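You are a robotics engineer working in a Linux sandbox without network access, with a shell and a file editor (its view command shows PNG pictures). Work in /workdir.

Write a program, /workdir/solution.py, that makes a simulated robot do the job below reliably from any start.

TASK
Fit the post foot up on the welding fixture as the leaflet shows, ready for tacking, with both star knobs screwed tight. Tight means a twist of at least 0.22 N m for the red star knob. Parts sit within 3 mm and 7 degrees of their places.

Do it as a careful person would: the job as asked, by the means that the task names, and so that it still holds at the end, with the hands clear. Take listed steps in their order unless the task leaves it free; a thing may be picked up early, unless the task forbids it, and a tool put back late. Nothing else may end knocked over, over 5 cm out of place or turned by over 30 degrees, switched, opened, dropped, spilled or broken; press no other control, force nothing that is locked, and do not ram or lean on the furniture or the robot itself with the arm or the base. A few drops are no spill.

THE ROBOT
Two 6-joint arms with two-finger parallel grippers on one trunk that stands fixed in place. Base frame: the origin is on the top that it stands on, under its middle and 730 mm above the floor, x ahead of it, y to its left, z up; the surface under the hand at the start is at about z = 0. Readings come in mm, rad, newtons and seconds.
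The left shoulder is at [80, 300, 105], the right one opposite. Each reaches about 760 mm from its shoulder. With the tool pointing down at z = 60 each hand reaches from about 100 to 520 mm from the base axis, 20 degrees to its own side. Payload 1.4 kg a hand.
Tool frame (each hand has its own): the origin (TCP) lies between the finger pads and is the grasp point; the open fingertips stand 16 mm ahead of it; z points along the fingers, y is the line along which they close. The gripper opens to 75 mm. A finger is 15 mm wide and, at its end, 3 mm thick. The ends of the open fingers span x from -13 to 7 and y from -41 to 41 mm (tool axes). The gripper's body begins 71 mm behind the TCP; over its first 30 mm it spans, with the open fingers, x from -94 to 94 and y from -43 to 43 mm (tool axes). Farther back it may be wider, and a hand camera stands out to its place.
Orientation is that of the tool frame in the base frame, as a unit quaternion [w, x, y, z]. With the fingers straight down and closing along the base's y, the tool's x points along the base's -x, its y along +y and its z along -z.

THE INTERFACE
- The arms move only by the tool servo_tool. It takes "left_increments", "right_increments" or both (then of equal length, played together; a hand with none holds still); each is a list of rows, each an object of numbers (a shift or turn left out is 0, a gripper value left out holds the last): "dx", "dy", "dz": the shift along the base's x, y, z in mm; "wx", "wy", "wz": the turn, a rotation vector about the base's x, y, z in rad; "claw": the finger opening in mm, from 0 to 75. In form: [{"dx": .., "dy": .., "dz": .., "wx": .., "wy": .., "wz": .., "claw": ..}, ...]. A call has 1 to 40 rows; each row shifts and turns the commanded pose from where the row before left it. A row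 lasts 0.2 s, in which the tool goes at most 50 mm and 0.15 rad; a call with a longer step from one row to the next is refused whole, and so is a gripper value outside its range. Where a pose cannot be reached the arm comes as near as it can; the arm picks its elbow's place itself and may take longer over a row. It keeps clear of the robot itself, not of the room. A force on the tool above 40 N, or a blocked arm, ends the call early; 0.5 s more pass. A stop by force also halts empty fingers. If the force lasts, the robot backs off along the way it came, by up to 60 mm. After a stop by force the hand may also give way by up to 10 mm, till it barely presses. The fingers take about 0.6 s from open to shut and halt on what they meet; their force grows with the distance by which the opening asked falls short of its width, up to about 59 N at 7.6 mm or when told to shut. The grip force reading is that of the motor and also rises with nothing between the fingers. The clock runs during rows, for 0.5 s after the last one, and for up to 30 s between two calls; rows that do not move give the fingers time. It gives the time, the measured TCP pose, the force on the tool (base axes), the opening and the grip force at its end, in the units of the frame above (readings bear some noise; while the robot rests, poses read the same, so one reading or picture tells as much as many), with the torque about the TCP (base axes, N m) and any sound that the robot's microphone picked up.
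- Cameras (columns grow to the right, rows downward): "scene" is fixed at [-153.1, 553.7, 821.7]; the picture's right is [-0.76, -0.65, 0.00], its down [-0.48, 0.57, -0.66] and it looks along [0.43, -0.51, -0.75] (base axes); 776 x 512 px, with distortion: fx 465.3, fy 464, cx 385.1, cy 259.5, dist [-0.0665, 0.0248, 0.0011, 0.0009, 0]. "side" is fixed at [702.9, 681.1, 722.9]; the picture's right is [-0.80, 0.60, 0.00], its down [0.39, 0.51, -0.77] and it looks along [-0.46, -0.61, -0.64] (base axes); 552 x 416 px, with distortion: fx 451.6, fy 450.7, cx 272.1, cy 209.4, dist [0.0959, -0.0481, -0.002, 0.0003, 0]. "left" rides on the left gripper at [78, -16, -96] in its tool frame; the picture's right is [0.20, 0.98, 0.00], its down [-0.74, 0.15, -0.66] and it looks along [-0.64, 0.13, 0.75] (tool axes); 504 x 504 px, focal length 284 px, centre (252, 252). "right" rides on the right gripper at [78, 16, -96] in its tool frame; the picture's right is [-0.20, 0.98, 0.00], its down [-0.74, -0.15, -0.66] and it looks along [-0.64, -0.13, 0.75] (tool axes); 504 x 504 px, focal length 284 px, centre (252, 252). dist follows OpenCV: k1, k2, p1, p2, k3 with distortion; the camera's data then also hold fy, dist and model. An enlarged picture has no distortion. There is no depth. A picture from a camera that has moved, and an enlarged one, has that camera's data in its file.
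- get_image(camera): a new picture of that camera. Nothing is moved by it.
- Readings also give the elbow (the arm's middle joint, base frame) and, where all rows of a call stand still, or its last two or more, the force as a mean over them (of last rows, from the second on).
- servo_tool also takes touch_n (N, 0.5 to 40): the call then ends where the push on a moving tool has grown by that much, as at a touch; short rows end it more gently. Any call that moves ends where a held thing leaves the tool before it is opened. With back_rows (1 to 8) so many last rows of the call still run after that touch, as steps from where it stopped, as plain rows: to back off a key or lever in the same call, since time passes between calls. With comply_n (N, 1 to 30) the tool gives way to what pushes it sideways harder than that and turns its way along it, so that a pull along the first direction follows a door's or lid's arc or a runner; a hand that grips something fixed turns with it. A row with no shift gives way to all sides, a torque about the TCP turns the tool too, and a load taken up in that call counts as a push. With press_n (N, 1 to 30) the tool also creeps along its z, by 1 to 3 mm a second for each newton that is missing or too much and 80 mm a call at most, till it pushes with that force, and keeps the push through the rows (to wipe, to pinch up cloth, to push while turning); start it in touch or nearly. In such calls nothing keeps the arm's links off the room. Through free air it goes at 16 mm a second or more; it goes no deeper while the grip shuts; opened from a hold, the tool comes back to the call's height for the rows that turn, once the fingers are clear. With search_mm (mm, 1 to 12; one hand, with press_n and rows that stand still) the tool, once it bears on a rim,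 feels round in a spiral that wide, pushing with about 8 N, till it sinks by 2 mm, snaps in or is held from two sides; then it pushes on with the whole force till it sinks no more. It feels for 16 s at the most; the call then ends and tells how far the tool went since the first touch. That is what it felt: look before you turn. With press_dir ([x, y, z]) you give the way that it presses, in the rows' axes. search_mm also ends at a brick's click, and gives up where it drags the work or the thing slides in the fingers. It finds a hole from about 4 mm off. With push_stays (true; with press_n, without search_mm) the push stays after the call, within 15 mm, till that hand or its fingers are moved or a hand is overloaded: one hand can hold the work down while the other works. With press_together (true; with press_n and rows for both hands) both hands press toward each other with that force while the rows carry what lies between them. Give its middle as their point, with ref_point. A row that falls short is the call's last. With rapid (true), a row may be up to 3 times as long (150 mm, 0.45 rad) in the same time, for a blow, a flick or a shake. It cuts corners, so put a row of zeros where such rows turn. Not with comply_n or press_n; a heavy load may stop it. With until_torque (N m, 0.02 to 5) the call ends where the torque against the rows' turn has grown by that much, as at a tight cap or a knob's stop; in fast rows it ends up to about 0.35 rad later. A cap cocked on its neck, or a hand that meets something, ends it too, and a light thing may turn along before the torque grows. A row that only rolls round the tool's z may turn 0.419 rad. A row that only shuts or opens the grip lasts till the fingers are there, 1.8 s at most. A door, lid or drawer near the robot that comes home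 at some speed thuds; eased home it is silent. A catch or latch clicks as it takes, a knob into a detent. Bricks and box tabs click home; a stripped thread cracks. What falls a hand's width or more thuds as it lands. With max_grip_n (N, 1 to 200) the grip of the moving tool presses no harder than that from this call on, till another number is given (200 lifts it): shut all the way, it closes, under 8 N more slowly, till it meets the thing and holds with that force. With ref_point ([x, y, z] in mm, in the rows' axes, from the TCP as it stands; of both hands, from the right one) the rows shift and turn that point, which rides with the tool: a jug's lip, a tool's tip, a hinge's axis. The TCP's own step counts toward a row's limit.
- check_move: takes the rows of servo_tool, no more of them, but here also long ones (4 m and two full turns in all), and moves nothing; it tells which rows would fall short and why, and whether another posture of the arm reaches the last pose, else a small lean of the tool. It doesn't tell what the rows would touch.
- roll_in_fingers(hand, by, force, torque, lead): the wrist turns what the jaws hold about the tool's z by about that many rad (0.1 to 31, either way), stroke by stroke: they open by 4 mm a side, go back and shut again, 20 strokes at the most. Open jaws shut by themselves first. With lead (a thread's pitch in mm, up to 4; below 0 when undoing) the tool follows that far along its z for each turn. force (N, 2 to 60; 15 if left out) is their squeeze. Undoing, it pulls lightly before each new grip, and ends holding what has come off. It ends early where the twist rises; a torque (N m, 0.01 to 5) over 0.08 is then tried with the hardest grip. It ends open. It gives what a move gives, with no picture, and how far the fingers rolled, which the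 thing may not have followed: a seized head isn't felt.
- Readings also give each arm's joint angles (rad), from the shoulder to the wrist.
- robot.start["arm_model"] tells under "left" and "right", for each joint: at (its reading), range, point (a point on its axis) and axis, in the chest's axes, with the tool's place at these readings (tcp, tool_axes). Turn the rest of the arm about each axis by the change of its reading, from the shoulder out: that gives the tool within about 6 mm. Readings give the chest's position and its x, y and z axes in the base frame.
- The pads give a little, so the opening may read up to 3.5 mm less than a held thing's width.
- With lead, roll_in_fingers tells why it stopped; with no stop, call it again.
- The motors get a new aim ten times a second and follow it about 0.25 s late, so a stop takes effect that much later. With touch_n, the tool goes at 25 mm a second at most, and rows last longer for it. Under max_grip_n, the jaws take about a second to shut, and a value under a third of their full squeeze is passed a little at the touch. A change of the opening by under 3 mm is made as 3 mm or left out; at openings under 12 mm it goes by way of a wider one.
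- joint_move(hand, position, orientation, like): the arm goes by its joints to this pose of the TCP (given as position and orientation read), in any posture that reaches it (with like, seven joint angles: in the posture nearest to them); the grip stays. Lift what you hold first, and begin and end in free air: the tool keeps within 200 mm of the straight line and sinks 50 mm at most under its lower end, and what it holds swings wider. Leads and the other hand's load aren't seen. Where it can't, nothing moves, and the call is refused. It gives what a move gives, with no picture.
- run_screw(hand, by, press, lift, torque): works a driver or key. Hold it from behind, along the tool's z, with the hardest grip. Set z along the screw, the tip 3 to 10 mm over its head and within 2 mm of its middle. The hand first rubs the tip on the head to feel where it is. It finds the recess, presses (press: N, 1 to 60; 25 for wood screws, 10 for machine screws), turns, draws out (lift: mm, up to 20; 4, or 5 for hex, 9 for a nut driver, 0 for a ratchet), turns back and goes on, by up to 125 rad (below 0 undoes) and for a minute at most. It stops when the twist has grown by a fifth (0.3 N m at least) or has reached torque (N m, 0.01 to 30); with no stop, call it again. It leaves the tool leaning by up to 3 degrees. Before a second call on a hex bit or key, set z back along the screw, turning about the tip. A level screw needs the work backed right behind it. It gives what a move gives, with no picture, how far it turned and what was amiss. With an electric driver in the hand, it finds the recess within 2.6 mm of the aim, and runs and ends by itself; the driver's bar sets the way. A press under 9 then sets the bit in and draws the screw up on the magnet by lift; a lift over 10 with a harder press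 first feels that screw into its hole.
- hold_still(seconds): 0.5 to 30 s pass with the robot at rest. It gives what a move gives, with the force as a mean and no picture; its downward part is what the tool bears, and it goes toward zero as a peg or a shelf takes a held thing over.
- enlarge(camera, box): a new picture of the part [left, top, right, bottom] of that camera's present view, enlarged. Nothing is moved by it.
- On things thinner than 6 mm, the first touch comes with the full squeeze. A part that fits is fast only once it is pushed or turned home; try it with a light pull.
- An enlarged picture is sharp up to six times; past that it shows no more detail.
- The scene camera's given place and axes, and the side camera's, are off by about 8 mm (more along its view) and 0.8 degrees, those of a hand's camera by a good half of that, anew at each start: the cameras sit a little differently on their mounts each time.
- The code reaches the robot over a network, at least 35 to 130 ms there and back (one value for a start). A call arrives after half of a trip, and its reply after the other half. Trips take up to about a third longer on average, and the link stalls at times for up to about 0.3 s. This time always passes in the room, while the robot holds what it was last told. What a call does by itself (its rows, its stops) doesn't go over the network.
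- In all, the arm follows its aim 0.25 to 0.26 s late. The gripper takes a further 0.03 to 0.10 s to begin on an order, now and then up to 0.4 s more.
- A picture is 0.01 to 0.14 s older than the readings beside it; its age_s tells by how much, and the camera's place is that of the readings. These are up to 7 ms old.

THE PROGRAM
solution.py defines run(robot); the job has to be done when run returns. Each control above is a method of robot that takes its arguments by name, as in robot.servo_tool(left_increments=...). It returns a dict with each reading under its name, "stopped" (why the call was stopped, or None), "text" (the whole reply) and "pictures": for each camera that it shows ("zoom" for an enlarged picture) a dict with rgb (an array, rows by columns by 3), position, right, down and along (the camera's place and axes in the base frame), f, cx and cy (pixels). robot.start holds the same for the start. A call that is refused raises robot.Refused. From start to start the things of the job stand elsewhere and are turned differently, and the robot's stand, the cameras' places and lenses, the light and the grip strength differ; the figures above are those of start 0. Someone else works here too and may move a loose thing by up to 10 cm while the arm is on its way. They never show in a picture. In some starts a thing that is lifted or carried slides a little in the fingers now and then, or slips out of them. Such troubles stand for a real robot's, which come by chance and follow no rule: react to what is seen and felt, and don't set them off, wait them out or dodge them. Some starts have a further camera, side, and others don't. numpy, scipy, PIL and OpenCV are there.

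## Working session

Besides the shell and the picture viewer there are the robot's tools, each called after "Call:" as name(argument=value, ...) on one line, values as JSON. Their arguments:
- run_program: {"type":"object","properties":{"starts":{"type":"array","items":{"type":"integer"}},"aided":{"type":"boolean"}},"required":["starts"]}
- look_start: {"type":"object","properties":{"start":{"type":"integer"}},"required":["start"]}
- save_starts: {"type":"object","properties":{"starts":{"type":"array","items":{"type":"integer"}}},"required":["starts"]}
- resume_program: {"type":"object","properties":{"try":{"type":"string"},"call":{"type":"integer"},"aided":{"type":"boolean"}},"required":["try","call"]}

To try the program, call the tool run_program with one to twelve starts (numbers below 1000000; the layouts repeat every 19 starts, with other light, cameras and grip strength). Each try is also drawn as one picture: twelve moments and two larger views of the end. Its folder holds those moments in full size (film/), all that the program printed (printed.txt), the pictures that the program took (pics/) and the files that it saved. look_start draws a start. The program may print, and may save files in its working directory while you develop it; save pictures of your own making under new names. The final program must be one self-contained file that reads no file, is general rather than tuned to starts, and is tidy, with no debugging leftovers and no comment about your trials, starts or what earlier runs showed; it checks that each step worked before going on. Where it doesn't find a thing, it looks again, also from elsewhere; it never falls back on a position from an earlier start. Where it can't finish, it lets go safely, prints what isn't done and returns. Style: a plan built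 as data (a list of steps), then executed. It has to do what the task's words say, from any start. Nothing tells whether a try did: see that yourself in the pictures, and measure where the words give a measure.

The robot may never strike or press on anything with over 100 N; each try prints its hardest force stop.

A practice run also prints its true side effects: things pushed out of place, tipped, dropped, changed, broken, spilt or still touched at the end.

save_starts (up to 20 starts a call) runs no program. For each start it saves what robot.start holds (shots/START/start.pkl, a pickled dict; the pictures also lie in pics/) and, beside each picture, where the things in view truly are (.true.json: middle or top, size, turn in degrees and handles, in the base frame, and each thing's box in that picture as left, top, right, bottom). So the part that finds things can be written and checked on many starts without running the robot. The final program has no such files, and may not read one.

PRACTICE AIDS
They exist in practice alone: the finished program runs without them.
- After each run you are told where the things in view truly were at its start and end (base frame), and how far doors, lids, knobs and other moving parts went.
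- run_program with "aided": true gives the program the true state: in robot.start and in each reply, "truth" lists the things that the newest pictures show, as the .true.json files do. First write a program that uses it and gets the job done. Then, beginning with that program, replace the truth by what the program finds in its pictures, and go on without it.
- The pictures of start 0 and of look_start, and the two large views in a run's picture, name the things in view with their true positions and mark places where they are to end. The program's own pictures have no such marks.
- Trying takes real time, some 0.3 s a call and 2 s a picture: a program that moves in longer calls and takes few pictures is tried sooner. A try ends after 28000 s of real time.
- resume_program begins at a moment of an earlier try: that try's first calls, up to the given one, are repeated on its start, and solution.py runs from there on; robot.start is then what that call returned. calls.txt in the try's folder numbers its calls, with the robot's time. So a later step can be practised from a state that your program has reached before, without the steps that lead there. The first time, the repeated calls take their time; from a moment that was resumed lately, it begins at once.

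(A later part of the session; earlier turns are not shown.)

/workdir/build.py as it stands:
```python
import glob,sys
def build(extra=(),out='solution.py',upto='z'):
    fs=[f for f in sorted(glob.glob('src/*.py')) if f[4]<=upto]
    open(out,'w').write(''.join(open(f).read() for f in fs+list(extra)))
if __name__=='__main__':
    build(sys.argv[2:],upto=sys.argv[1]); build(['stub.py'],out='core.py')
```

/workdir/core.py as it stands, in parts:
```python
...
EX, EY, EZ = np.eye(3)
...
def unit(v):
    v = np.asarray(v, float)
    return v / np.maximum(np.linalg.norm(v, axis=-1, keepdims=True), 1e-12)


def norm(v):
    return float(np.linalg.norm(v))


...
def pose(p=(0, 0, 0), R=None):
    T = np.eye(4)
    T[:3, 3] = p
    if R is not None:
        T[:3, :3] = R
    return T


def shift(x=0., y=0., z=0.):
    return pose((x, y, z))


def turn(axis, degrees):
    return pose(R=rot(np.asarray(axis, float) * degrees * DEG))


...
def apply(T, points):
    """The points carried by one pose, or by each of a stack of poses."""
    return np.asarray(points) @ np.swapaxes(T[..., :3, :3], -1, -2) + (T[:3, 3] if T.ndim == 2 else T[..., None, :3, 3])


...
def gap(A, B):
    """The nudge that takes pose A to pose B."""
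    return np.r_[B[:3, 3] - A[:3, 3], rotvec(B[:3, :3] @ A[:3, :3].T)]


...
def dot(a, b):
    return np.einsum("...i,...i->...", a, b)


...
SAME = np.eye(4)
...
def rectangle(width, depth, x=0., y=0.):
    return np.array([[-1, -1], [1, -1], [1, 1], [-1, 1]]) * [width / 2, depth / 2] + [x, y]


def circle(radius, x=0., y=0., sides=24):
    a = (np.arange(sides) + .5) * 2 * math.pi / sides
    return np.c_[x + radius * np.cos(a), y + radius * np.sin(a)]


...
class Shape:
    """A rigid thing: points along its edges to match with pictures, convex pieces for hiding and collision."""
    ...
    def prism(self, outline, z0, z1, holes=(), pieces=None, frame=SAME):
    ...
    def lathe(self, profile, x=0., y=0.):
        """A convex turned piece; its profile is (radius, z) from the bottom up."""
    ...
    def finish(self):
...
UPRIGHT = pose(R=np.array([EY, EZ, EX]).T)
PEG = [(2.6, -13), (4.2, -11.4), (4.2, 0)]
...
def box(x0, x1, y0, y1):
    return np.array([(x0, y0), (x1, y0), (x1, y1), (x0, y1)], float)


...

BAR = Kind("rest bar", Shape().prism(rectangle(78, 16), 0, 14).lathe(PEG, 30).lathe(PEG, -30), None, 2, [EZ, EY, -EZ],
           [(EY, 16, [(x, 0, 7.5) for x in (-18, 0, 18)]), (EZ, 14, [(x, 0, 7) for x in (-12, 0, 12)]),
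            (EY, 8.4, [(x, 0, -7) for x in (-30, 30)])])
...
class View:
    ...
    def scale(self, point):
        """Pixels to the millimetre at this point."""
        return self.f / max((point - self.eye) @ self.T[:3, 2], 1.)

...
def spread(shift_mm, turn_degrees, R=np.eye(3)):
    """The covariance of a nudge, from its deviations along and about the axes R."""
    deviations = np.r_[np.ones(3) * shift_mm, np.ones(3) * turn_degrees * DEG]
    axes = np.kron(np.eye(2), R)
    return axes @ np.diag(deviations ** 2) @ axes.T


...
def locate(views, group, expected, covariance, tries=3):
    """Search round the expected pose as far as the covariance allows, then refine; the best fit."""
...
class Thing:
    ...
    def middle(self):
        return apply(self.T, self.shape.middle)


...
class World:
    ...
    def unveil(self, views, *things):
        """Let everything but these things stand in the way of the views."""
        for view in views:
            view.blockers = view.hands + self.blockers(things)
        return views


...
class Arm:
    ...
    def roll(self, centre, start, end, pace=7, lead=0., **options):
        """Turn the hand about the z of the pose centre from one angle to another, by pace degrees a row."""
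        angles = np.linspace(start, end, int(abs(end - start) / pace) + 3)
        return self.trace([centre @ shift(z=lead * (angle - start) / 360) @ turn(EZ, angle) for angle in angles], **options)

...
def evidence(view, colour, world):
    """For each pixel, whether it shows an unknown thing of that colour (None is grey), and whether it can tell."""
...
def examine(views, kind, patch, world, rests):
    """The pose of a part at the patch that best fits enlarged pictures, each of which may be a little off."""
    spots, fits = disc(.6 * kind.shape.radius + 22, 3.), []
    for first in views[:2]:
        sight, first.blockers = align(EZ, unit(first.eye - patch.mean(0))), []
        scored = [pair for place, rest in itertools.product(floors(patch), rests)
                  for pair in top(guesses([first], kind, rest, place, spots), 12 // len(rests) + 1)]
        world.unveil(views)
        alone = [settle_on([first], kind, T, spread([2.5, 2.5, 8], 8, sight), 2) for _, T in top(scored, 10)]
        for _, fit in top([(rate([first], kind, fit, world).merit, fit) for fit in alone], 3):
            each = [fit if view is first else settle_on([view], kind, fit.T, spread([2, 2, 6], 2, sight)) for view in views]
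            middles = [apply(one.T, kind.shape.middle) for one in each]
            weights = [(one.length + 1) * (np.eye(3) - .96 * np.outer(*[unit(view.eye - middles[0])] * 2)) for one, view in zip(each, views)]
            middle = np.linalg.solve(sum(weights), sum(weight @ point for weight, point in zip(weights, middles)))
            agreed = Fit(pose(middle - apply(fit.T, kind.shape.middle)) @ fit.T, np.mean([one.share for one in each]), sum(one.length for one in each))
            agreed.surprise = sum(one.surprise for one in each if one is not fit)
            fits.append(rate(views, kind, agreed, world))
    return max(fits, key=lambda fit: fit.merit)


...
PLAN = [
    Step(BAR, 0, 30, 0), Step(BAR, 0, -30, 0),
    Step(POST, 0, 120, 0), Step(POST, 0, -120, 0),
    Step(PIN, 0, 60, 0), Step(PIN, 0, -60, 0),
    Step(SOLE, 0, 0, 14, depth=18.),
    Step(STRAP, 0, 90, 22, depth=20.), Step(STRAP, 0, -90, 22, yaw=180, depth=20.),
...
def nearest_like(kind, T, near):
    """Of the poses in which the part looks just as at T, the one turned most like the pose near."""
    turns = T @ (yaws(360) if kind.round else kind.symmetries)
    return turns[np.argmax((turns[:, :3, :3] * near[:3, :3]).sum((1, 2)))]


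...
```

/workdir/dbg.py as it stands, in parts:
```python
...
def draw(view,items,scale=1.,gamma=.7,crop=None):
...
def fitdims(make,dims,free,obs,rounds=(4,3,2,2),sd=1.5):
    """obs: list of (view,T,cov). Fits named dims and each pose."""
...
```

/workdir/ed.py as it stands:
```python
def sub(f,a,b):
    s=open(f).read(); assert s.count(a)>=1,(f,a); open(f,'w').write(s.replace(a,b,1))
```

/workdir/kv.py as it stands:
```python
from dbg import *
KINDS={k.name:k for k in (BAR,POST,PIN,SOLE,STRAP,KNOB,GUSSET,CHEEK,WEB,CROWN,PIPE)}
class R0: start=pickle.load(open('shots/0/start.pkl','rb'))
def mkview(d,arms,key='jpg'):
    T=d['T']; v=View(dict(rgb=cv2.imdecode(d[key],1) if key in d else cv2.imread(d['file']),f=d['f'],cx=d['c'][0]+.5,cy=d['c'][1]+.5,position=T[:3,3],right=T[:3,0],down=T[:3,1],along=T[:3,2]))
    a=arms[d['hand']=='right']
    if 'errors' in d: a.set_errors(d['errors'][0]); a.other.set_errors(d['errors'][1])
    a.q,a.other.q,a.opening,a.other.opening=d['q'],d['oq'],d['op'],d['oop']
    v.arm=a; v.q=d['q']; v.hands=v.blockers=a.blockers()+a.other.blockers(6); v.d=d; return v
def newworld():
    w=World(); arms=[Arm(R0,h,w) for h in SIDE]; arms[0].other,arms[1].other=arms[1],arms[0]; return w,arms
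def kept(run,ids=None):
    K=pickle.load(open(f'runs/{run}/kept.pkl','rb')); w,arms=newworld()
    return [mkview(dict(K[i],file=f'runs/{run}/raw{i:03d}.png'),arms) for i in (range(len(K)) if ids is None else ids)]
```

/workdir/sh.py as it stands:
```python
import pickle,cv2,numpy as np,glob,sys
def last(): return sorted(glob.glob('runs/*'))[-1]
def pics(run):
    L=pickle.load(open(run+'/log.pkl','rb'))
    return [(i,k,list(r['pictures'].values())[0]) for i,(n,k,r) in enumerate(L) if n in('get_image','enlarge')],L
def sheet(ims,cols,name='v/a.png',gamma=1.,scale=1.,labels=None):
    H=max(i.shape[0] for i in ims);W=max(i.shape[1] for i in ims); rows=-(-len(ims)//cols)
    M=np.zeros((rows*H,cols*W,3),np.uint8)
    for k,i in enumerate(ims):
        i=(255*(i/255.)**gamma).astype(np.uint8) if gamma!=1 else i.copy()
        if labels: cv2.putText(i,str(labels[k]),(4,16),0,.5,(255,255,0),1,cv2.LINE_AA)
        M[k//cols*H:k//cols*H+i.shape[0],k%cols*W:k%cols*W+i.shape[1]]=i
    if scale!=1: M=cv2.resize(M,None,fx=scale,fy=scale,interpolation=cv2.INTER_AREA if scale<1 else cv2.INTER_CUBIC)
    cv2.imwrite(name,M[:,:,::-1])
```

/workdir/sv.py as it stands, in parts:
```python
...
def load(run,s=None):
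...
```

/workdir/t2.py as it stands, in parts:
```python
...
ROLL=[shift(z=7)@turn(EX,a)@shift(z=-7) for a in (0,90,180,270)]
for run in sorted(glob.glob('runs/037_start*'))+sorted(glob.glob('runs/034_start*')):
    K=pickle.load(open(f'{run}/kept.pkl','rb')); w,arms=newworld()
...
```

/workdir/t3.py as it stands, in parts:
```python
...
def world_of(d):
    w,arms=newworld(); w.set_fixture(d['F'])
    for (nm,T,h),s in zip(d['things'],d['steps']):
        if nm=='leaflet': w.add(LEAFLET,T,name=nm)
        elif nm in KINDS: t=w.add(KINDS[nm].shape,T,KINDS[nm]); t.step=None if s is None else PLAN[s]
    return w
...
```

View /workdir/v/a.png

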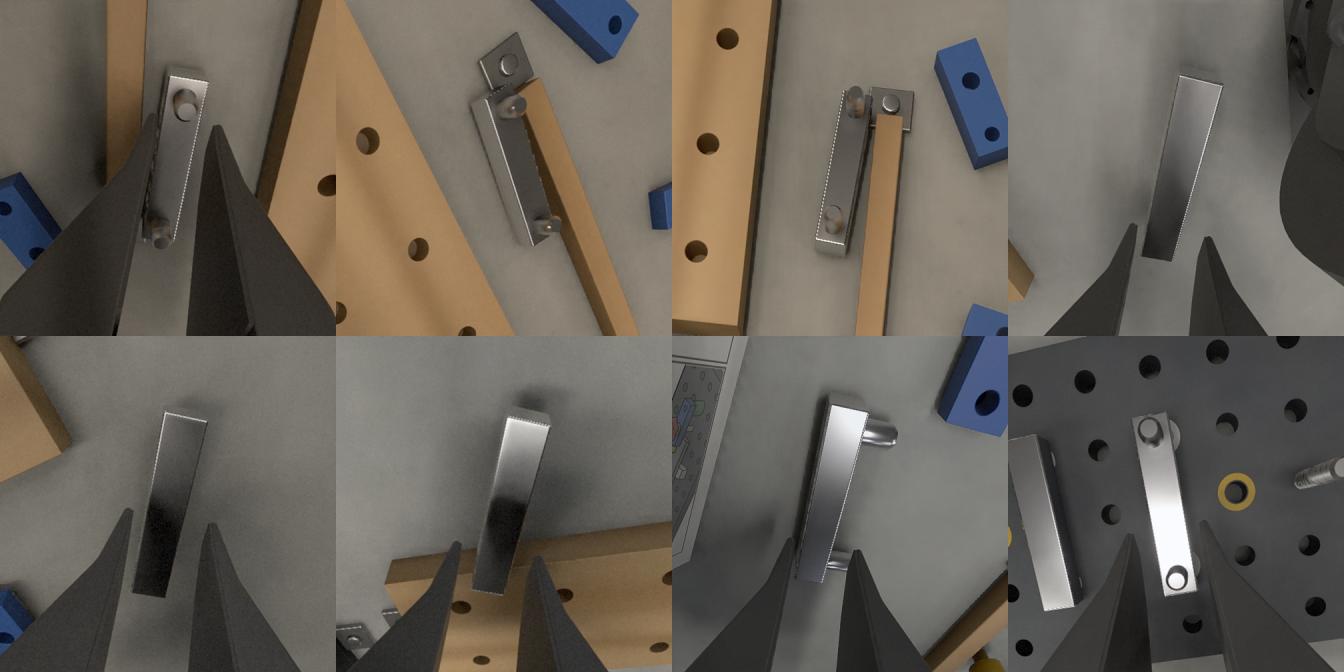

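```bash
cd /workdir && cat > t11.py <<'E'
from kv import *
import glob
PEGS=Shape().lathe(PEG,30).lathe(PEG,-30).finish(); OVER=shift(z=14)@turn(EX,180)
res=[]
for run in sorted(glob.glob('runs/037_start*'))+sorted(glob.glob('runs/034_start*')):
    K=pickle.load(open(f'{run}/kept.pkl','rb')); w,arms=newworld(); out=[]
    for i,d in enumerate(K):
        if not d['item'] or d['item'][0][0]!='rest bar': continue
        T=d['item'][0][1]
        if abs(T[2,2])<.9: continue
        v=mkview(dict(d,file=f'{run}/raw{i:03d}.png'),arms)
        if v.scale(T[:3,3])<2 : continue
        P=T@OVER if T[2,2]>0 else T
        f=locate([v],[(PEGS,SAME)],P,spread(1.2,1.))
        out.append(f'{i}{"^" if T[2,2]<0 else ""}:{f.share:.2f}'.replace('0.','.'))
    print(run[5:],*out)
E
python3 t11.py
```

```text
037_start0 0:.26 1:.22 4:.21 5:.14 6:.25 7:.26 8:.19 9:.22 10:.17 11:.23 12:.22 13:.15
037_start10 0:.27 1:.25 4:.18 5:.16 6:.35 7:.26 8:.15 13:.17 14:.12 15:.21 16:.16
037_start12 8:.25 9:.20 10:.19 11:.23 12:.15 13:.29 14:.17 15:.26 16:.22 17:.18
037_start13 0:.19 1:.21 4:.21 5:.15 6:.25 7:.15 8:.26 9:.24 10:.21 11:.14 12:.12 13:.17 14:.25 15:.12
037_start14 0^:.22 1^:.21 2:.24 3:.13 4:.29 5:.24 6:.16 7^:.28 11:.58 12:.47 13:.61 14:.52
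037_start16 0:.25 1:.16 4:.25 5:.17 6:.20 7:.15 8:.21 9:.20 10:.17 11:.20 12:.19 13:.30
037_start17 6:.13 7:.18 10:.00 11:.00 14:.18 15:.15 16:.23 17:.27 18:.16 29:.19 30:.30 31:.23 32:.22
037_start18 0:.29 1:.24 2:.20 3:.25 4:.22 5:.29 6:.22 7:.23 8:.21 9:.19 10:.15 11:.31 12:.21 13:.21
037_start4 0:.08
037_start6 0:.23 1:.16 2:.15 3:.10 4:.29 5:.24 6:.18 7:.24 8:.33 9:.12 10:.25 11:.28
034_start1 0:.20 1:.20 4:.21
034_start11 2:.31 3:.20 4:.22 5:.22 6:.18 7:.15 8:.38 9:.13 10:.19 11:.31 12:.20 13:.28 14:.25 15:.20 16:.28 17:.28 18:.22 19:.30
034_start15 2:.20 3:.30 4:.30 5:.25 6:.20 7:.15 8:.36 9:.24 10:.18 11:.25 12:.23 13:.21 14:.24 15:.19 16:.21 17:.24 18:.29 19:.18
034_start2 0:.24 1:.25 2:.22 3:.19 6:.20 7:.14 8:.25 9:.14 10:.28 11:.16 12:.16 13:.24 14:.27 15:.25
034_start3 0:.26 1:.27 4:.19 5:.15 6:.19 7:.15 8:.19 9:.23 10:.31 11:.04 18:.14 19:.00 20:.31 21:.00 22:.30 23:.86 24:.17 25:.21 26:.16 27:.18 28:.34 29:.29 30:.18
034_start4 4:.20 5:.17 6:.18 11:.26 12:.24 13:.24 14:.21 15:.24 16:.15 17:.24 18:.27 19:.20 20:.30 21:.30 22:.22 23:.21
034_start5 0:.16 1:.24 2:.25 3:.26 4:.25 5:.19 6:.42 7:.15 8:.21 9:.19 10:.15 11:.16 12:.21 13:.29
034_start7 0:.23 1:.28 4:.17 5:.13 6:.35 7:.24 8:.17 9:.17 10:.18 11:.18 12:.14 13:.23 14:.20 15:.17
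034_start8 2:.21 3:.15 4:.37 5:.16 6:.26 7:.24 8:.12 9:.20 10:.13 11:.28 19:.23 20:.17 21:.20 22:.20
034_start9 2^:.47 3^:.53 4^:.48 8:.24 9:.12 10:.24 11:.13 12:.25 13:.21 14:.42 15:.23 16:.26
```

```bash
cd /workdir && cat > t12.py <<'E'
from t3 import *
import glob,re,core,sys
cv2.setNumThreads(1)
for run in sorted(glob.glob('runs/03[347]_start*'))[int(sys.argv[1])::2]:
    try: K=pickle.load(open(f'{run}/kept.pkl','rb'))
    except Exception: continue
    txt=open(run+'/notes.txt').read(); _,arms=newworld()
    for m in re.finditer(r'closer (\w+) ([a-z ]+) \[[^\]]*\] ([-\d.]+) ([-\d.]+); (found[^;]*; )?#(\d+); #(\d+)',txt):
        ids=[int(m.group(6)),int(m.group(7))]; kind=KINDS[m.group(2)]
        if 'steps' not in K[ids[0]] or not m.group(5): continue
        V=[mkview(dict(K[i],file=f'{run}/raw{i:03d}.png'),arms) for i in ids]; d=V[0].d; w=world_of(d); old=w.things.pop()
        for v in V: v.odd=evidence(v,kind.colour,w)
        out=[]
        for depth in (8,3):
            core.DEPTH=depth; f=examine(V,kind,d['patch'],w,kind.rests); out.append(f'{f.share:.2f} {f.merit:.2f} z{apply(f.T,kind.shape.middle)[2]:.0f} {f.T[2,2]:.1f}')
        print(run[5:],ids[0],m.group(1),kind.name.split()[1],m.group(4),f'z{old.middle[2]:.0f} {old.T[2,2]:.1f} ||',' | '.join(out),flush=True)
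E
sed -i 's/spread(\[2.5, 2.5, 8\], 8, sight), 2)/spread([2.5, 2.5, DEPTH], 8, sight), 2)/' core.py; (OMP_NUM_THREADS=1 python3 t12.py 0 > a.out & OMP_NUM_THREADS=1 python3 t12.py 1 > b.out; wait); cat a.out b.out
```

```text
033_start1 0 rests bar 0.76 z13 1.0 || 0.78 0.76 z13 1.0 | 0.78 0.72 z13 1.0
034_start1 0 rests bar 0.73 z13 1.0 || 0.80 0.72 z13 1.0 | 0.79 0.68 z13 1.0
034_start1 2 rests pipe 0.82 z43 1.0 || 0.87 0.82 z43 1.0 | 0.87 0.82 z43 1.0
034_start15 2 rests bar 0.82 z13 1.0 || 0.81 0.82 z12 1.0 | 0.79 0.82 z13 1.0
034_start15 4 rests bar 0.73 z9 1.0 || 0.85 0.73 z15 1.0 | 0.86 0.78 z15 1.0
034_start15 11 rests bar 0.78 z9 1.0 || 0.87 0.78 z15 1.0 | 0.86 0.77 z15 1.0
034_start15 13 rests bar 0.82 z13 1.0 || 0.84 0.82 z15 1.0 | 0.83 0.82 z15 1.0
034_start3 0 rests bar 0.79 z8 1.0 || 0.79 0.79 z12 1.0 | 0.80 0.79 z12 1.0
034_start3 2 rests pipe 0.91 z43 1.0 || 0.87 0.91 z42 1.0 | 0.87 0.91 z42 1.0
034_start3 12 rests bar 0.7 z4 0.1 || 0.67 0.70 z7 0.0 | 0.65 0.64 z6 0.1
034_start3 24 tumbles bar 0.54 z31 0.9 || 0.59 0.39 z34 1.0 | 0.60 0.39 z34 1.0
034_start5 0 rests bar 0.77 z13 1.0 || 0.76 0.77 z13 1.0 | 0.75 0.77 z13 1.0
034_start5 2 rests bar 0.91 z10 1.0 || 0.87 0.91 z12 1.0 | 0.87 0.92 z12 1.0
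034_start8 0 rests bar 0.66 z7 -0.1 || 0.67 0.66 z9 -0.1 | 0.67 0.67 z9 -0.1
034_start8 13 rests bar 0.69 z8 -0.0 || 0.66 0.69 z9 -0.1 | 0.66 0.69 z9 -0.1
034_start8 44 rests plate 1.04 z18 1.0 || 0.89 1.04 z17 1.0 | 0.89 1.04 z17 1.0
037_start0 0 rests bar 0.76 z13 1.0 || 0.79 0.76 z13 1.0 | 0.78 0.78 z13 1.0
037_start0 2 rests pipe 0.83 z42 1.0 || 0.79 0.83 z42 1.0 | 0.79 0.83 z42 1.0
037_start0 31 rests pin 0.69 z37 1.0 || 0.76 0.69 z37 1.0 | 0.75 0.68 z37 1.0
037_start12 0 rests strap 0.98 z14 1.0 || 0.93 0.98 z14 1.0 | 0.93 0.99 z14 1.0
037_start12 6 rests pipe 0.93 z43 1.0 || 0.88 0.93 z43 1.0 | 0.88 0.93 z43 1.0
037_start14 0 rests bar 0.56 z22 -1.0 || 0.58 0.56 z21 -1.0 | 0.80 0.81 z13 1.0
037_start17 2 rests pipe 0.88 z42 1.0 || 0.83 0.88 z42 1.0 | 0.83 0.88 z42 1.0
037_start17 21 tumbles bar 0.5 z31 0.7 || 0.32 0.13 z16 1.0 | 0.26 0.12 z12 1.0
037_start17 23 rests bar 0.61 z8 -0.0 || 0.61 0.61 z6 -0.0 | 0.62 0.64 z7 -0.0
033_start2 0 rests bar 0.85 z13 1.0 || 0.83 0.85 z12 1.0 | 0.83 0.87 z12 1.0
033_start6 0 rests pipe 0.75 z43 1.0 || 0.83 0.75 z42 1.0 | 0.83 0.75 z42 1.0
033_start6 2 rests bar 0.7 z13 1.0 || 0.74 0.70 z15 1.0 | 0.75 0.72 z15 1.0
034_start11 0 rests pin 0.74 z10 0.0 || 0.75 0.74 z11 0.0 | 0.75 0.75 z11 0.0
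034_start11 2 rests bar 0.86 z8 1.0 || 0.87 0.86 z10 1.0 | 0.87 0.84 z10 1.0
034_start11 4 rests bar 0.82 z8 1.0 || 0.83 0.82 z12 1.0 | 0.83 0.82 z13 1.0
034_start11 12 rests bar 0.86 z7 1.0 || 0.85 0.86 z12 1.0 | 0.85 0.86 z12 1.0
034_start11 15 tumbles bar 0.85 z7 1.0 || 0.55 0.52 z6 0.2 | 0.75 0.69 z11 1.0
034_start2 0 rests bar 0.88 z10 1.0 || 0.84 0.88 z14 1.0 | 0.85 0.88 z14 1.0
034_start2 2 rests bar 0.86 z8 1.0 || 0.87 0.86 z11 1.0 | 0.85 0.87 z11 1.0
034_start2 4 rests pipe 0.76 z43 1.0 || 0.79 0.76 z43 1.0 | 0.79 0.76 z43 1.0
034_start4 0 rests pin 0.81 z23 1.0 || 0.81 0.81 z25 1.0 | 0.81 0.81 z25 1.0
034_start4 2 rests pipe 0.87 z43 1.0 || 0.83 0.87 z44 1.0 | 0.83 0.87 z44 1.0
034_start4 4 rests bar 0.81 z13 1.0 || 0.82 0.81 z10 1.0 | 0.81 0.82 z10 1.0
034_start4 86 tumbles plate 0.7 z20 0.8 || 0.35 0.16 z19 0.1 | 0.43 0.19 z16 0.0
034_start4 91 tumbles plate 0.61 z32 0.0 || 0.35 0.16 z20 0.1 | 0.31 0.12 z19 -0.0
034_start7 0 rests bar 0.65 z13 1.0 || 0.71 0.65 z16 1.0 | 0.48 0.47 z17 -1.0
034_start7 2 rests pipe 0.89 z43 1.0 || 0.84 0.89 z44 1.0 | 0.84 0.89 z44 1.0
034_start9 0 rests pipe 0.92 z43 1.0 || 0.87 0.92 z42 1.0 | 0.87 0.92 z42 1.0
034_start9 2 rests bar 0.7 z13 -1.0 || 0.66 0.70 z16 -1.0 | 0.64 0.65 z16 -1.0
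034_start9 44 rests strap 1.0 z6 1.0 || 0.94 1.00 z5 1.0 | 0.94 0.99 z5 1.0
037_start10 0 rests bar 0.71 z9 1.0 || 0.76 0.71 z12 1.0 | 0.68 0.70 z12 1.0
037_start10 2 rests bar 0.7 z8 0.0 || 0.67 0.70 z10 0.0 | 0.67 0.70 z10 0.0
037_start13 0 rests bar 0.67 z6 1.0 || 0.82 0.67 z8 1.0 | 0.80 0.69 z9 1.0
037_start13 2 rests pipe 0.91 z43 1.0 || 0.87 0.91 z41 1.0 | 0.87 0.91 z41 1.0
037_start16 0 rests bar 0.83 z8 1.0 || 0.82 0.83 z12 1.0 | 0.82 0.84 z12 1.0
037_start16 2 rests pipe 0.81 z42 1.0 || 0.83 0.81 z43 1.0 | 0.83 0.81 z43 1.0
037_start18 0 rests bar 0.84 z8 1.0 || 0.87 0.84 z12 1.0 | 0.87 0.85 z12 1.0
037_start6 0 rests bar 0.68 z13 1.0 || 0.81 0.68 z14 1.0 | 0.73 0.46 z14 1.0
```

```bash
cd /workdir && python3 -c "
import json
T=json.load(open('shots/0/pics/000_scene.true.json'))
T=T if isinstance(T,list) else T.get('things',T)
for t in T:
    if 'bar' in str(t.get('name')): print(t)
"; sed -n 20,60p dbg.py; cat d5.py | head -30
```

```text
{'name': 'rest bar', 'centre': [190.0, 440.0, 14.0], 'size': [16.0, 78.0, 27.0], 'yaw': -87.0, 'tilt': 0, 'foot_top_z': [0.0, 27.0], 'box': [262, 408, 300, 444]}
{'name': 'rest bar', 'centre': [99.0, 24.0, 14.0], 'size': [16.0, 78.0, 27.0], 'yaw': 115.0, 'tilt': 0, 'foot_top_z': [0.0, 27.0], 'box': [441, 299, 480, 317]}
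    """obs: list of (view,T,cov). Fits named dims and each pose."""
    dims=dict(dims); Ts=[o[1] for o in obs]; d0=dict(dims)
    for reach in rounds:
        sh=make(**dims); var=[make(**{**dims,k:dims[k]+1e-3}) for k in free]
        n=len(free); N=n+6*len(obs); rows=[]
        for i,(v,T0,cov,*rest) in enumerate(obs):
            T=Ts[i]; eye=apply(inv(T),v.eye); E=sh.edges(eye)
            keep=v.sees(apply(T,E[:,:3]+.35*E[:,6:9]),[(sh,T,0.)]+v.blockers)
            o=Outline.__new__(Outline); o.view=v;o.points=E[keep,:3];o.steps=E[keep,3:6];o.stride=1
            uv,nr,l=o.project(T); J=np.zeros((len(uv),N)); J[:,n+6*i:n+6*i+6]=o.jacobian(T,nr)
            for k,s2 in enumerate(var):
                E2=s2.edges(eye)
                if len(E2)==len(E): J[:,k]=dot(v.pixels(apply(T,E2[keep,:3]))-uv,nr)/1e-3
            rows.append((J,l,*v.peaks(uv,nr,reach)))
        J,l,off,w=(np.concatenate(x) for x in zip(*rows))
        P=np.zeros((N,N));pull=np.zeros(N);P[:n,:n]=np.eye(n)/sd**2; pull[:n]=[d0[k]-dims[k] for k in free]
        for i,(v,T0,cov,*rest) in enumerate(obs):
            s=slice(n+6*i,n+6*i+6);P[s,s]=np.linalg.inv(cov);pull[s]=gap(Ts[i],rest[0] if rest else T0)
        d=np.zeros(N)
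        for width in np.geomspace(reach/2,max(.7,reach/4),6):
            miss=off-(J@d)[:,None]; lk=w*np.exp(-.5*(miss/width)**2)
            wt=lk.sum(1)/(lk.sum(1)+.25)*l/30/.25; mean=(lk*miss).sum(1)/(lk.sum(1)+1e-9)
            H=J.T@(J*wt[:,None])+P; d+=np.linalg.solve(H,J.T@(wt*mean)+P@(pull-d))
        for k,name in enumerate(free): dims[name]+=d[k]
        Ts=[nudge(T,d[n+6*i:n+6*i+6]) for i,T in enumerate(Ts)]
    s=np.sqrt(np.diag(np.linalg.inv(H)))
    print(' '.join(f'{k}={dims[k]:.2f}({s[i]:.2f})' for i,k in enumerate(free)))
    return dims,Ts
from kv import *
def make(w=14,H=32,top=4,low=8):
    body=[(-w,0),(w,0),(w,H),(top,H),(-w,low)]
    return plate(body[:1]+tab(0)+body[1:],[body,tab(0)]).finish()
dims=dict(w=14,H=32,top=4,low=8)
obs=[];W=[]
for v in kept('032_start0',[3,4,10,13,15,18,20,21,23,25,28,30]):
    th=v.d['things']; gs=[T for n,T,h in th if n=='gusset plate']
    v.blockers=v.hands+[(KINDS[n].shape,T,0) for n,T,h in th if n in KINDS and n!='gusset plate']
    F=pickle.load(open('runs/032_start0/ckpt.pkl','rb'))[19][1]
    for n,T,d,s in F['things']:
        if n=='gusset plate' and any(norm(g[:3,3]-T[:3,3])<5 for g in gs):
            o=Outline(v,[(GUSSET.shape,SAME)],T)
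            if len(o.points)>25: obs.append((v,T,spread([.5,.5,.15],[.3,.3,.5]))); W.append(v)
print(len(obs))
d,Ts=fitdims(make,dims,['w','H','top','low'],obs,rounds=(7,5,4,3,2))
sheet([draw(v,[(make(**d),t)],scale=2,crop=330) for v,t in zip(W,Ts)][:8],4)
```

```bash
cd /workdir && cat > d6.py <<'E'
from kv import *
import glob,re
def make(L=78,W=16,H=14,B=0): return Shape().prism(rectangle(L,W),B,H).finish()
obs=[[],[]]
for run in sorted(glob.glob('runs/037_start*')):
    K=pickle.load(open(f'{run}/kept.pkl','rb')); w,arms=newworld()
    for m in re.finditer(r'sits ([\d.]+) [^;]*; #(\d+); #(\d+)',open(run+'/notes.txt').read()):
        for k,i in enumerate((int(m.group(2)),int(m.group(3)))):
            d=K[i]; nm,T=d['item'][0]
            if nm!='rest bar' or run.endswith('14') and i>10: continue
            v=mkview(dict(d,file=f'{run}/raw{i:03d}.png'),arms)
            G=min((nearest_like(BAR,d['F']@s.place,T) for s in PLAN[:2]),key=lambda G:norm(gap(G,T)))
            obs[k].append((v,G,spread([.35,.35,.25],[.2,.2,.5])))
for o in (obs[0],obs[1],obs[0]+obs[1]):
    d,Ts=fitdims(make,dict(L=78,W=16,H=14,B=0),['L','W','H','B'],o,rounds=(4,3,2,2))
ims=[draw(v,[(make(**d),t)],scale=2,crop=440) for (v,_,_),t in zip(o,Ts)]
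sheet(ims[0:12:4]+ims[17::6],3)
E
python3 d6.py
```

```text
L=77.76(0.10) W=14.77(0.03) H=13.92(0.15) B=0.49(0.17)
L=77.68(0.08) W=15.93(0.06) H=13.43(0.09) B=0.13(0.09)
L=77.81(0.06) W=14.97(0.02) H=13.65(0.07) B=-0.03(0.08)
```

View /workdir/v/a.png

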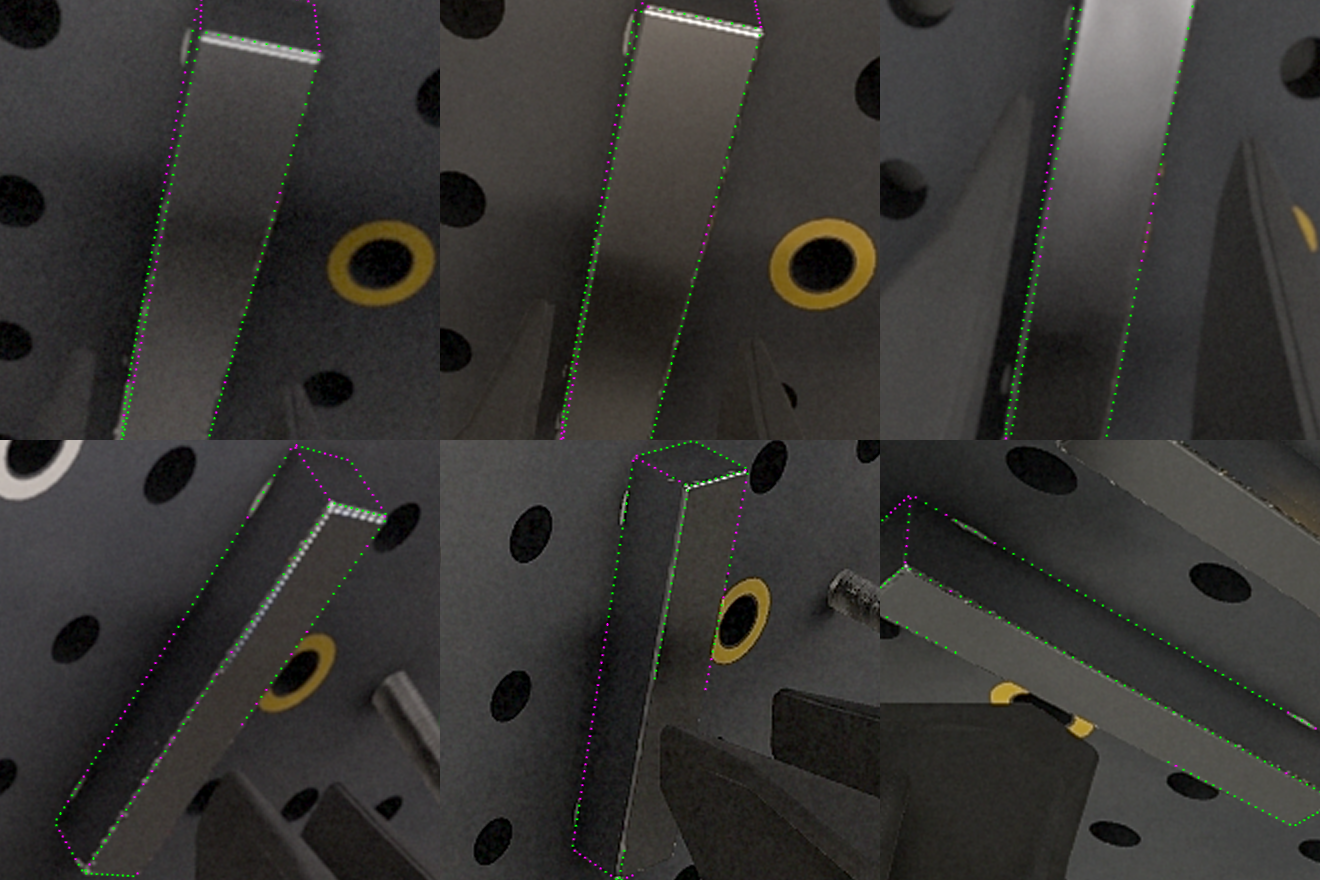

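```bash
cd /workdir && python3 - <<'E'
from ed import sub
sub('src/d_parts.py','Shape().prism(rectangle(78, 16), 0, 14).lathe(PEG, 30).lathe(PEG, -30)','Shape().prism(rectangle(77.6, 15.1), 0, 13.8).lathe(PEG, 30).lathe(PEG, -30)')
E
python3 build.py z; sed -i 's/spread(\[2.5, 2.5, 8\], 8, sight), 2)/spread([2.5, 2.5, DEPTH], 8, sight), 2)/' core.py; sed -i 's/for depth in (8,3)/for depth in (8,4)/; s/if .steps. not in K/if kind is not BAR or "steps" not in K/' t12.py; (OMP_NUM_THREADS=1 python3 t12.py 0 > a.out & OMP_NUM_THREADS=1 python3 t12.py 1 > b.out; wait); cat a.out b.out | cut -c5-
```

```text
start1 0 rests bar 0.76 z13 1.0 || 0.82 0.82 z14 1.0 | 0.82 0.81 z14 1.0
start1 0 rests bar 0.73 z13 1.0 || 0.82 0.76 z13 1.0 | 0.74 0.63 z15 1.0
start15 2 rests bar 0.82 z13 1.0 || 0.88 0.92 z13 1.0 | 0.87 0.91 z13 1.0
start15 4 rests bar 0.73 z9 1.0 || 0.84 0.83 z16 1.0 | 0.84 0.82 z16 1.0
start15 11 rests bar 0.78 z9 1.0 || 0.89 0.88 z16 1.0 | 0.89 0.87 z16 1.0
start15 13 rests bar 0.82 z13 1.0 || 0.87 0.89 z17 1.0 | 0.87 0.89 z17 1.0
start3 0 rests bar 0.79 z8 1.0 || 0.88 0.92 z13 1.0 | 0.88 0.92 z13 1.0
start3 12 rests bar 0.7 z4 0.1 || 0.67 0.71 z8 0.0 | 0.66 0.70 z8 0.0
start3 24 tumbles bar 0.54 z31 0.9 || 0.81 0.68 z35 1.0 | 0.80 0.60 z35 1.0
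start5 0 rests bar 0.77 z13 1.0 || 0.75 0.78 z13 1.0 | 0.76 0.79 z13 1.0
start5 2 rests bar 0.91 z10 1.0 || 0.84 0.86 z14 1.0 | 0.82 0.85 z14 1.0
start8 0 rests bar 0.66 z7 -0.1 || 0.65 0.65 z9 0.0 | 0.66 0.69 z10 -0.0
start8 13 rests bar 0.69 z8 -0.0 || 0.66 0.69 z9 0.0 | 0.66 0.69 z9 -0.0
start0 0 rests bar 0.76 z13 1.0 || 0.82 0.86 z13 1.0 | 0.83 0.87 z13 1.0
start14 0 rests bar 0.56 z22 -1.0 || 0.82 0.87 z13 1.0 | 0.81 0.86 z13 1.0
start17 21 tumbles bar 0.5 z31 0.7 || 0.39 0.21 z9 0.3 | 0.38 0.17 z17 1.0
start17 23 rests bar 0.61 z8 -0.0 || 0.65 0.68 z7 -0.1 | 0.64 0.68 z7 -0.1
start2 0 rests bar 0.85 z13 1.0 || 0.85 0.90 z13 1.0 | 0.87 0.91 z13 1.0
start6 2 rests bar 0.7 z13 1.0 || 0.82 0.86 z15 1.0 | 0.83 0.87 z15 1.0
start11 2 rests bar 0.86 z8 1.0 || 0.87 0.89 z12 1.0 | 0.88 0.89 z12 1.0
start11 4 rests bar 0.82 z8 1.0 || 0.88 0.93 z13 1.0 | 0.88 0.93 z13 1.0
start11 12 rests bar 0.86 z7 1.0 || 0.88 0.92 z13 1.0 | 0.87 0.92 z13 1.0
start11 15 tumbles bar 0.85 z7 1.0 || 0.89 0.93 z13 1.0 | 0.90 0.93 z13 1.0
start2 0 rests bar 0.88 z10 1.0 || 0.87 0.89 z14 1.0 | 0.86 0.89 z14 1.0
start2 2 rests bar 0.86 z8 1.0 || 0.86 0.86 z12 1.0 | 0.86 0.87 z12 1.0
start4 4 rests bar 0.81 z13 1.0 || 0.80 0.81 z11 1.0 | 0.80 0.80 z12 1.0
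start7 0 rests bar 0.65 z13 1.0 || 0.77 0.79 z16 1.0 | 0.77 0.78 z16 1.0
start9 2 rests bar 0.7 z14 -1.0 || 0.69 0.74 z16 -1.0 | 0.69 0.73 z16 -1.0
start10 0 rests bar 0.71 z9 1.0 || 0.85 0.86 z12 1.0 | 0.85 0.86 z12 1.0
start10 2 rests bar 0.7 z8 0.0 || 0.71 0.73 z11 0.0 | 0.71 0.74 z11 0.0
start13 0 rests bar 0.67 z6 1.0 || 0.88 0.93 z13 1.0 | 0.89 0.94 z13 1.0
start16 0 rests bar 0.83 z8 1.0 || 0.81 0.86 z13 1.0 | 0.81 0.86 z13 1.0
start18 0 rests bar 0.84 z8 1.0 || 0.90 0.95 z13 1.0 | 0.88 0.93 z13 1.0
start6 0 rests bar 0.68 z13 1.0 || 0.82 0.74 z15 1.0 | 0.84 0.76 z15 1.0
```

```bash
cd /workdir && cat > d7.py <<'E'
from t3 import *
import glob,re,core
def inset(outline,e):
    o=np.array(outline,float); s=unit(np.roll(o,-1,0)-o); n=np.c_[s[:,1],-s[:,0]]; m=np.roll(n,1,0)
    return o-e*(n+m)/(1+dot(n,m))[:,None]
def maker(fn):
    def make(t=5,e=0):
        def pl(outline,pieces,pairs=()):
            pieces=list(pieces)+[np.array(p)*[side,1] for p in pairs for side in (1,-1)]
            return Shape().prism(inset(outline,e),-t/2,t/2,pieces=[np.array(p,float)*[.97,.98] for p in pieces],frame=UPRIGHT)
        core.plate=pl; return fn().finish()
    return make
for name,make,dims in (('gusset plate',maker(core.gusset_shape),dict(t=5,e=0)),('cheek plate',maker(core.cheek_shape),dict(t=5,e=0)),('web plate',maker(core.web_shape),dict(t=5,e=0)),
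   ('crown plate',lambda a,b,h,r,B:Shape().prism(rectangle(a,b),B,h,[circle(r)]+[rectangle(15.3,6.2,0,y) for y in (17,-17)]).finish(),dict(a=50,b=70,h=6,r=11.3,B=0)),
   ('sole plate',lambda a,b,h,B:Shape().prism(rectangle(a,b),B,h).finish(),dict(a=50,b=160,h=8,B=0)),
   ('clamp strap',lambda a,b,c,h,B:Shape().prism(box(-a,a,-b,c),B,h,[circle(4.7),circle(3.9,0,30)]).finish(),dict(a=11,b=21,c=39,h=11.8,B=0))):
  obs=[]
  for run in sorted(glob.glob('runs/037_start*')):
    K=pickle.load(open(f'{run}/kept.pkl','rb')); w,arms=newworld()
    for m in re.finditer(r'sits ([\d.]+) [^;]*; #(\d+); #(\d+)',open(run+'/notes.txt').read()):
        for k,i in enumerate((int(m.group(2)),int(m.group(3)))):
            d=K[i]; nm,T=d['item'][0]
            if nm!=name or float(m.group(1))<.5: continue
            kind=KINDS[nm]
            v=mkview(dict(d,file=f'{run}/raw{i:03d}.png'),arms); w=world_of(d); w.unveil([v],min(w.things,key=lambda t:norm(t.T[:3,3]-T[:3,3])))
            G=min((nearest_like(kind,d['F']@s.place,T) for s in PLAN if s.kind is kind),key=lambda G:norm(gap(G,T)))
            if norm(gap(G,T)[:3])<3: obs.append((v,pose(np.r_[T[:2,3],G[2,3]],T[:3,:3]),spread([.5,.5,.25],[.5,.5,1]),G))
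  print(name,len(obs),end=' '); d,Ts=fitdims(make,dims,list(dims),obs,rounds=(4,3,2,2))
E
python3 d7.py
```

```text
gusset plate 42 t=4.66(0.02) e=0.10(0.04)
cheek plate 36 t=4.70(0.02) e=-0.14(0.02)
web plate 36 t=4.86(0.03) e=0.14(0.01)
crown plate 18 a=49.91(0.06) b=69.55(0.10) h=5.65(0.09) r=11.12(0.03) B=-0.07(0.10)
sole plate 18 a=50.11(0.06) b=159.55(0.29) h=7.70(0.11) B=0.38(0.12)
clamp strap 36 a=11.03(0.01) b=20.81(0.05) c=39.01(0.04) h=11.94(0.07) B=0.35(0.08)
```

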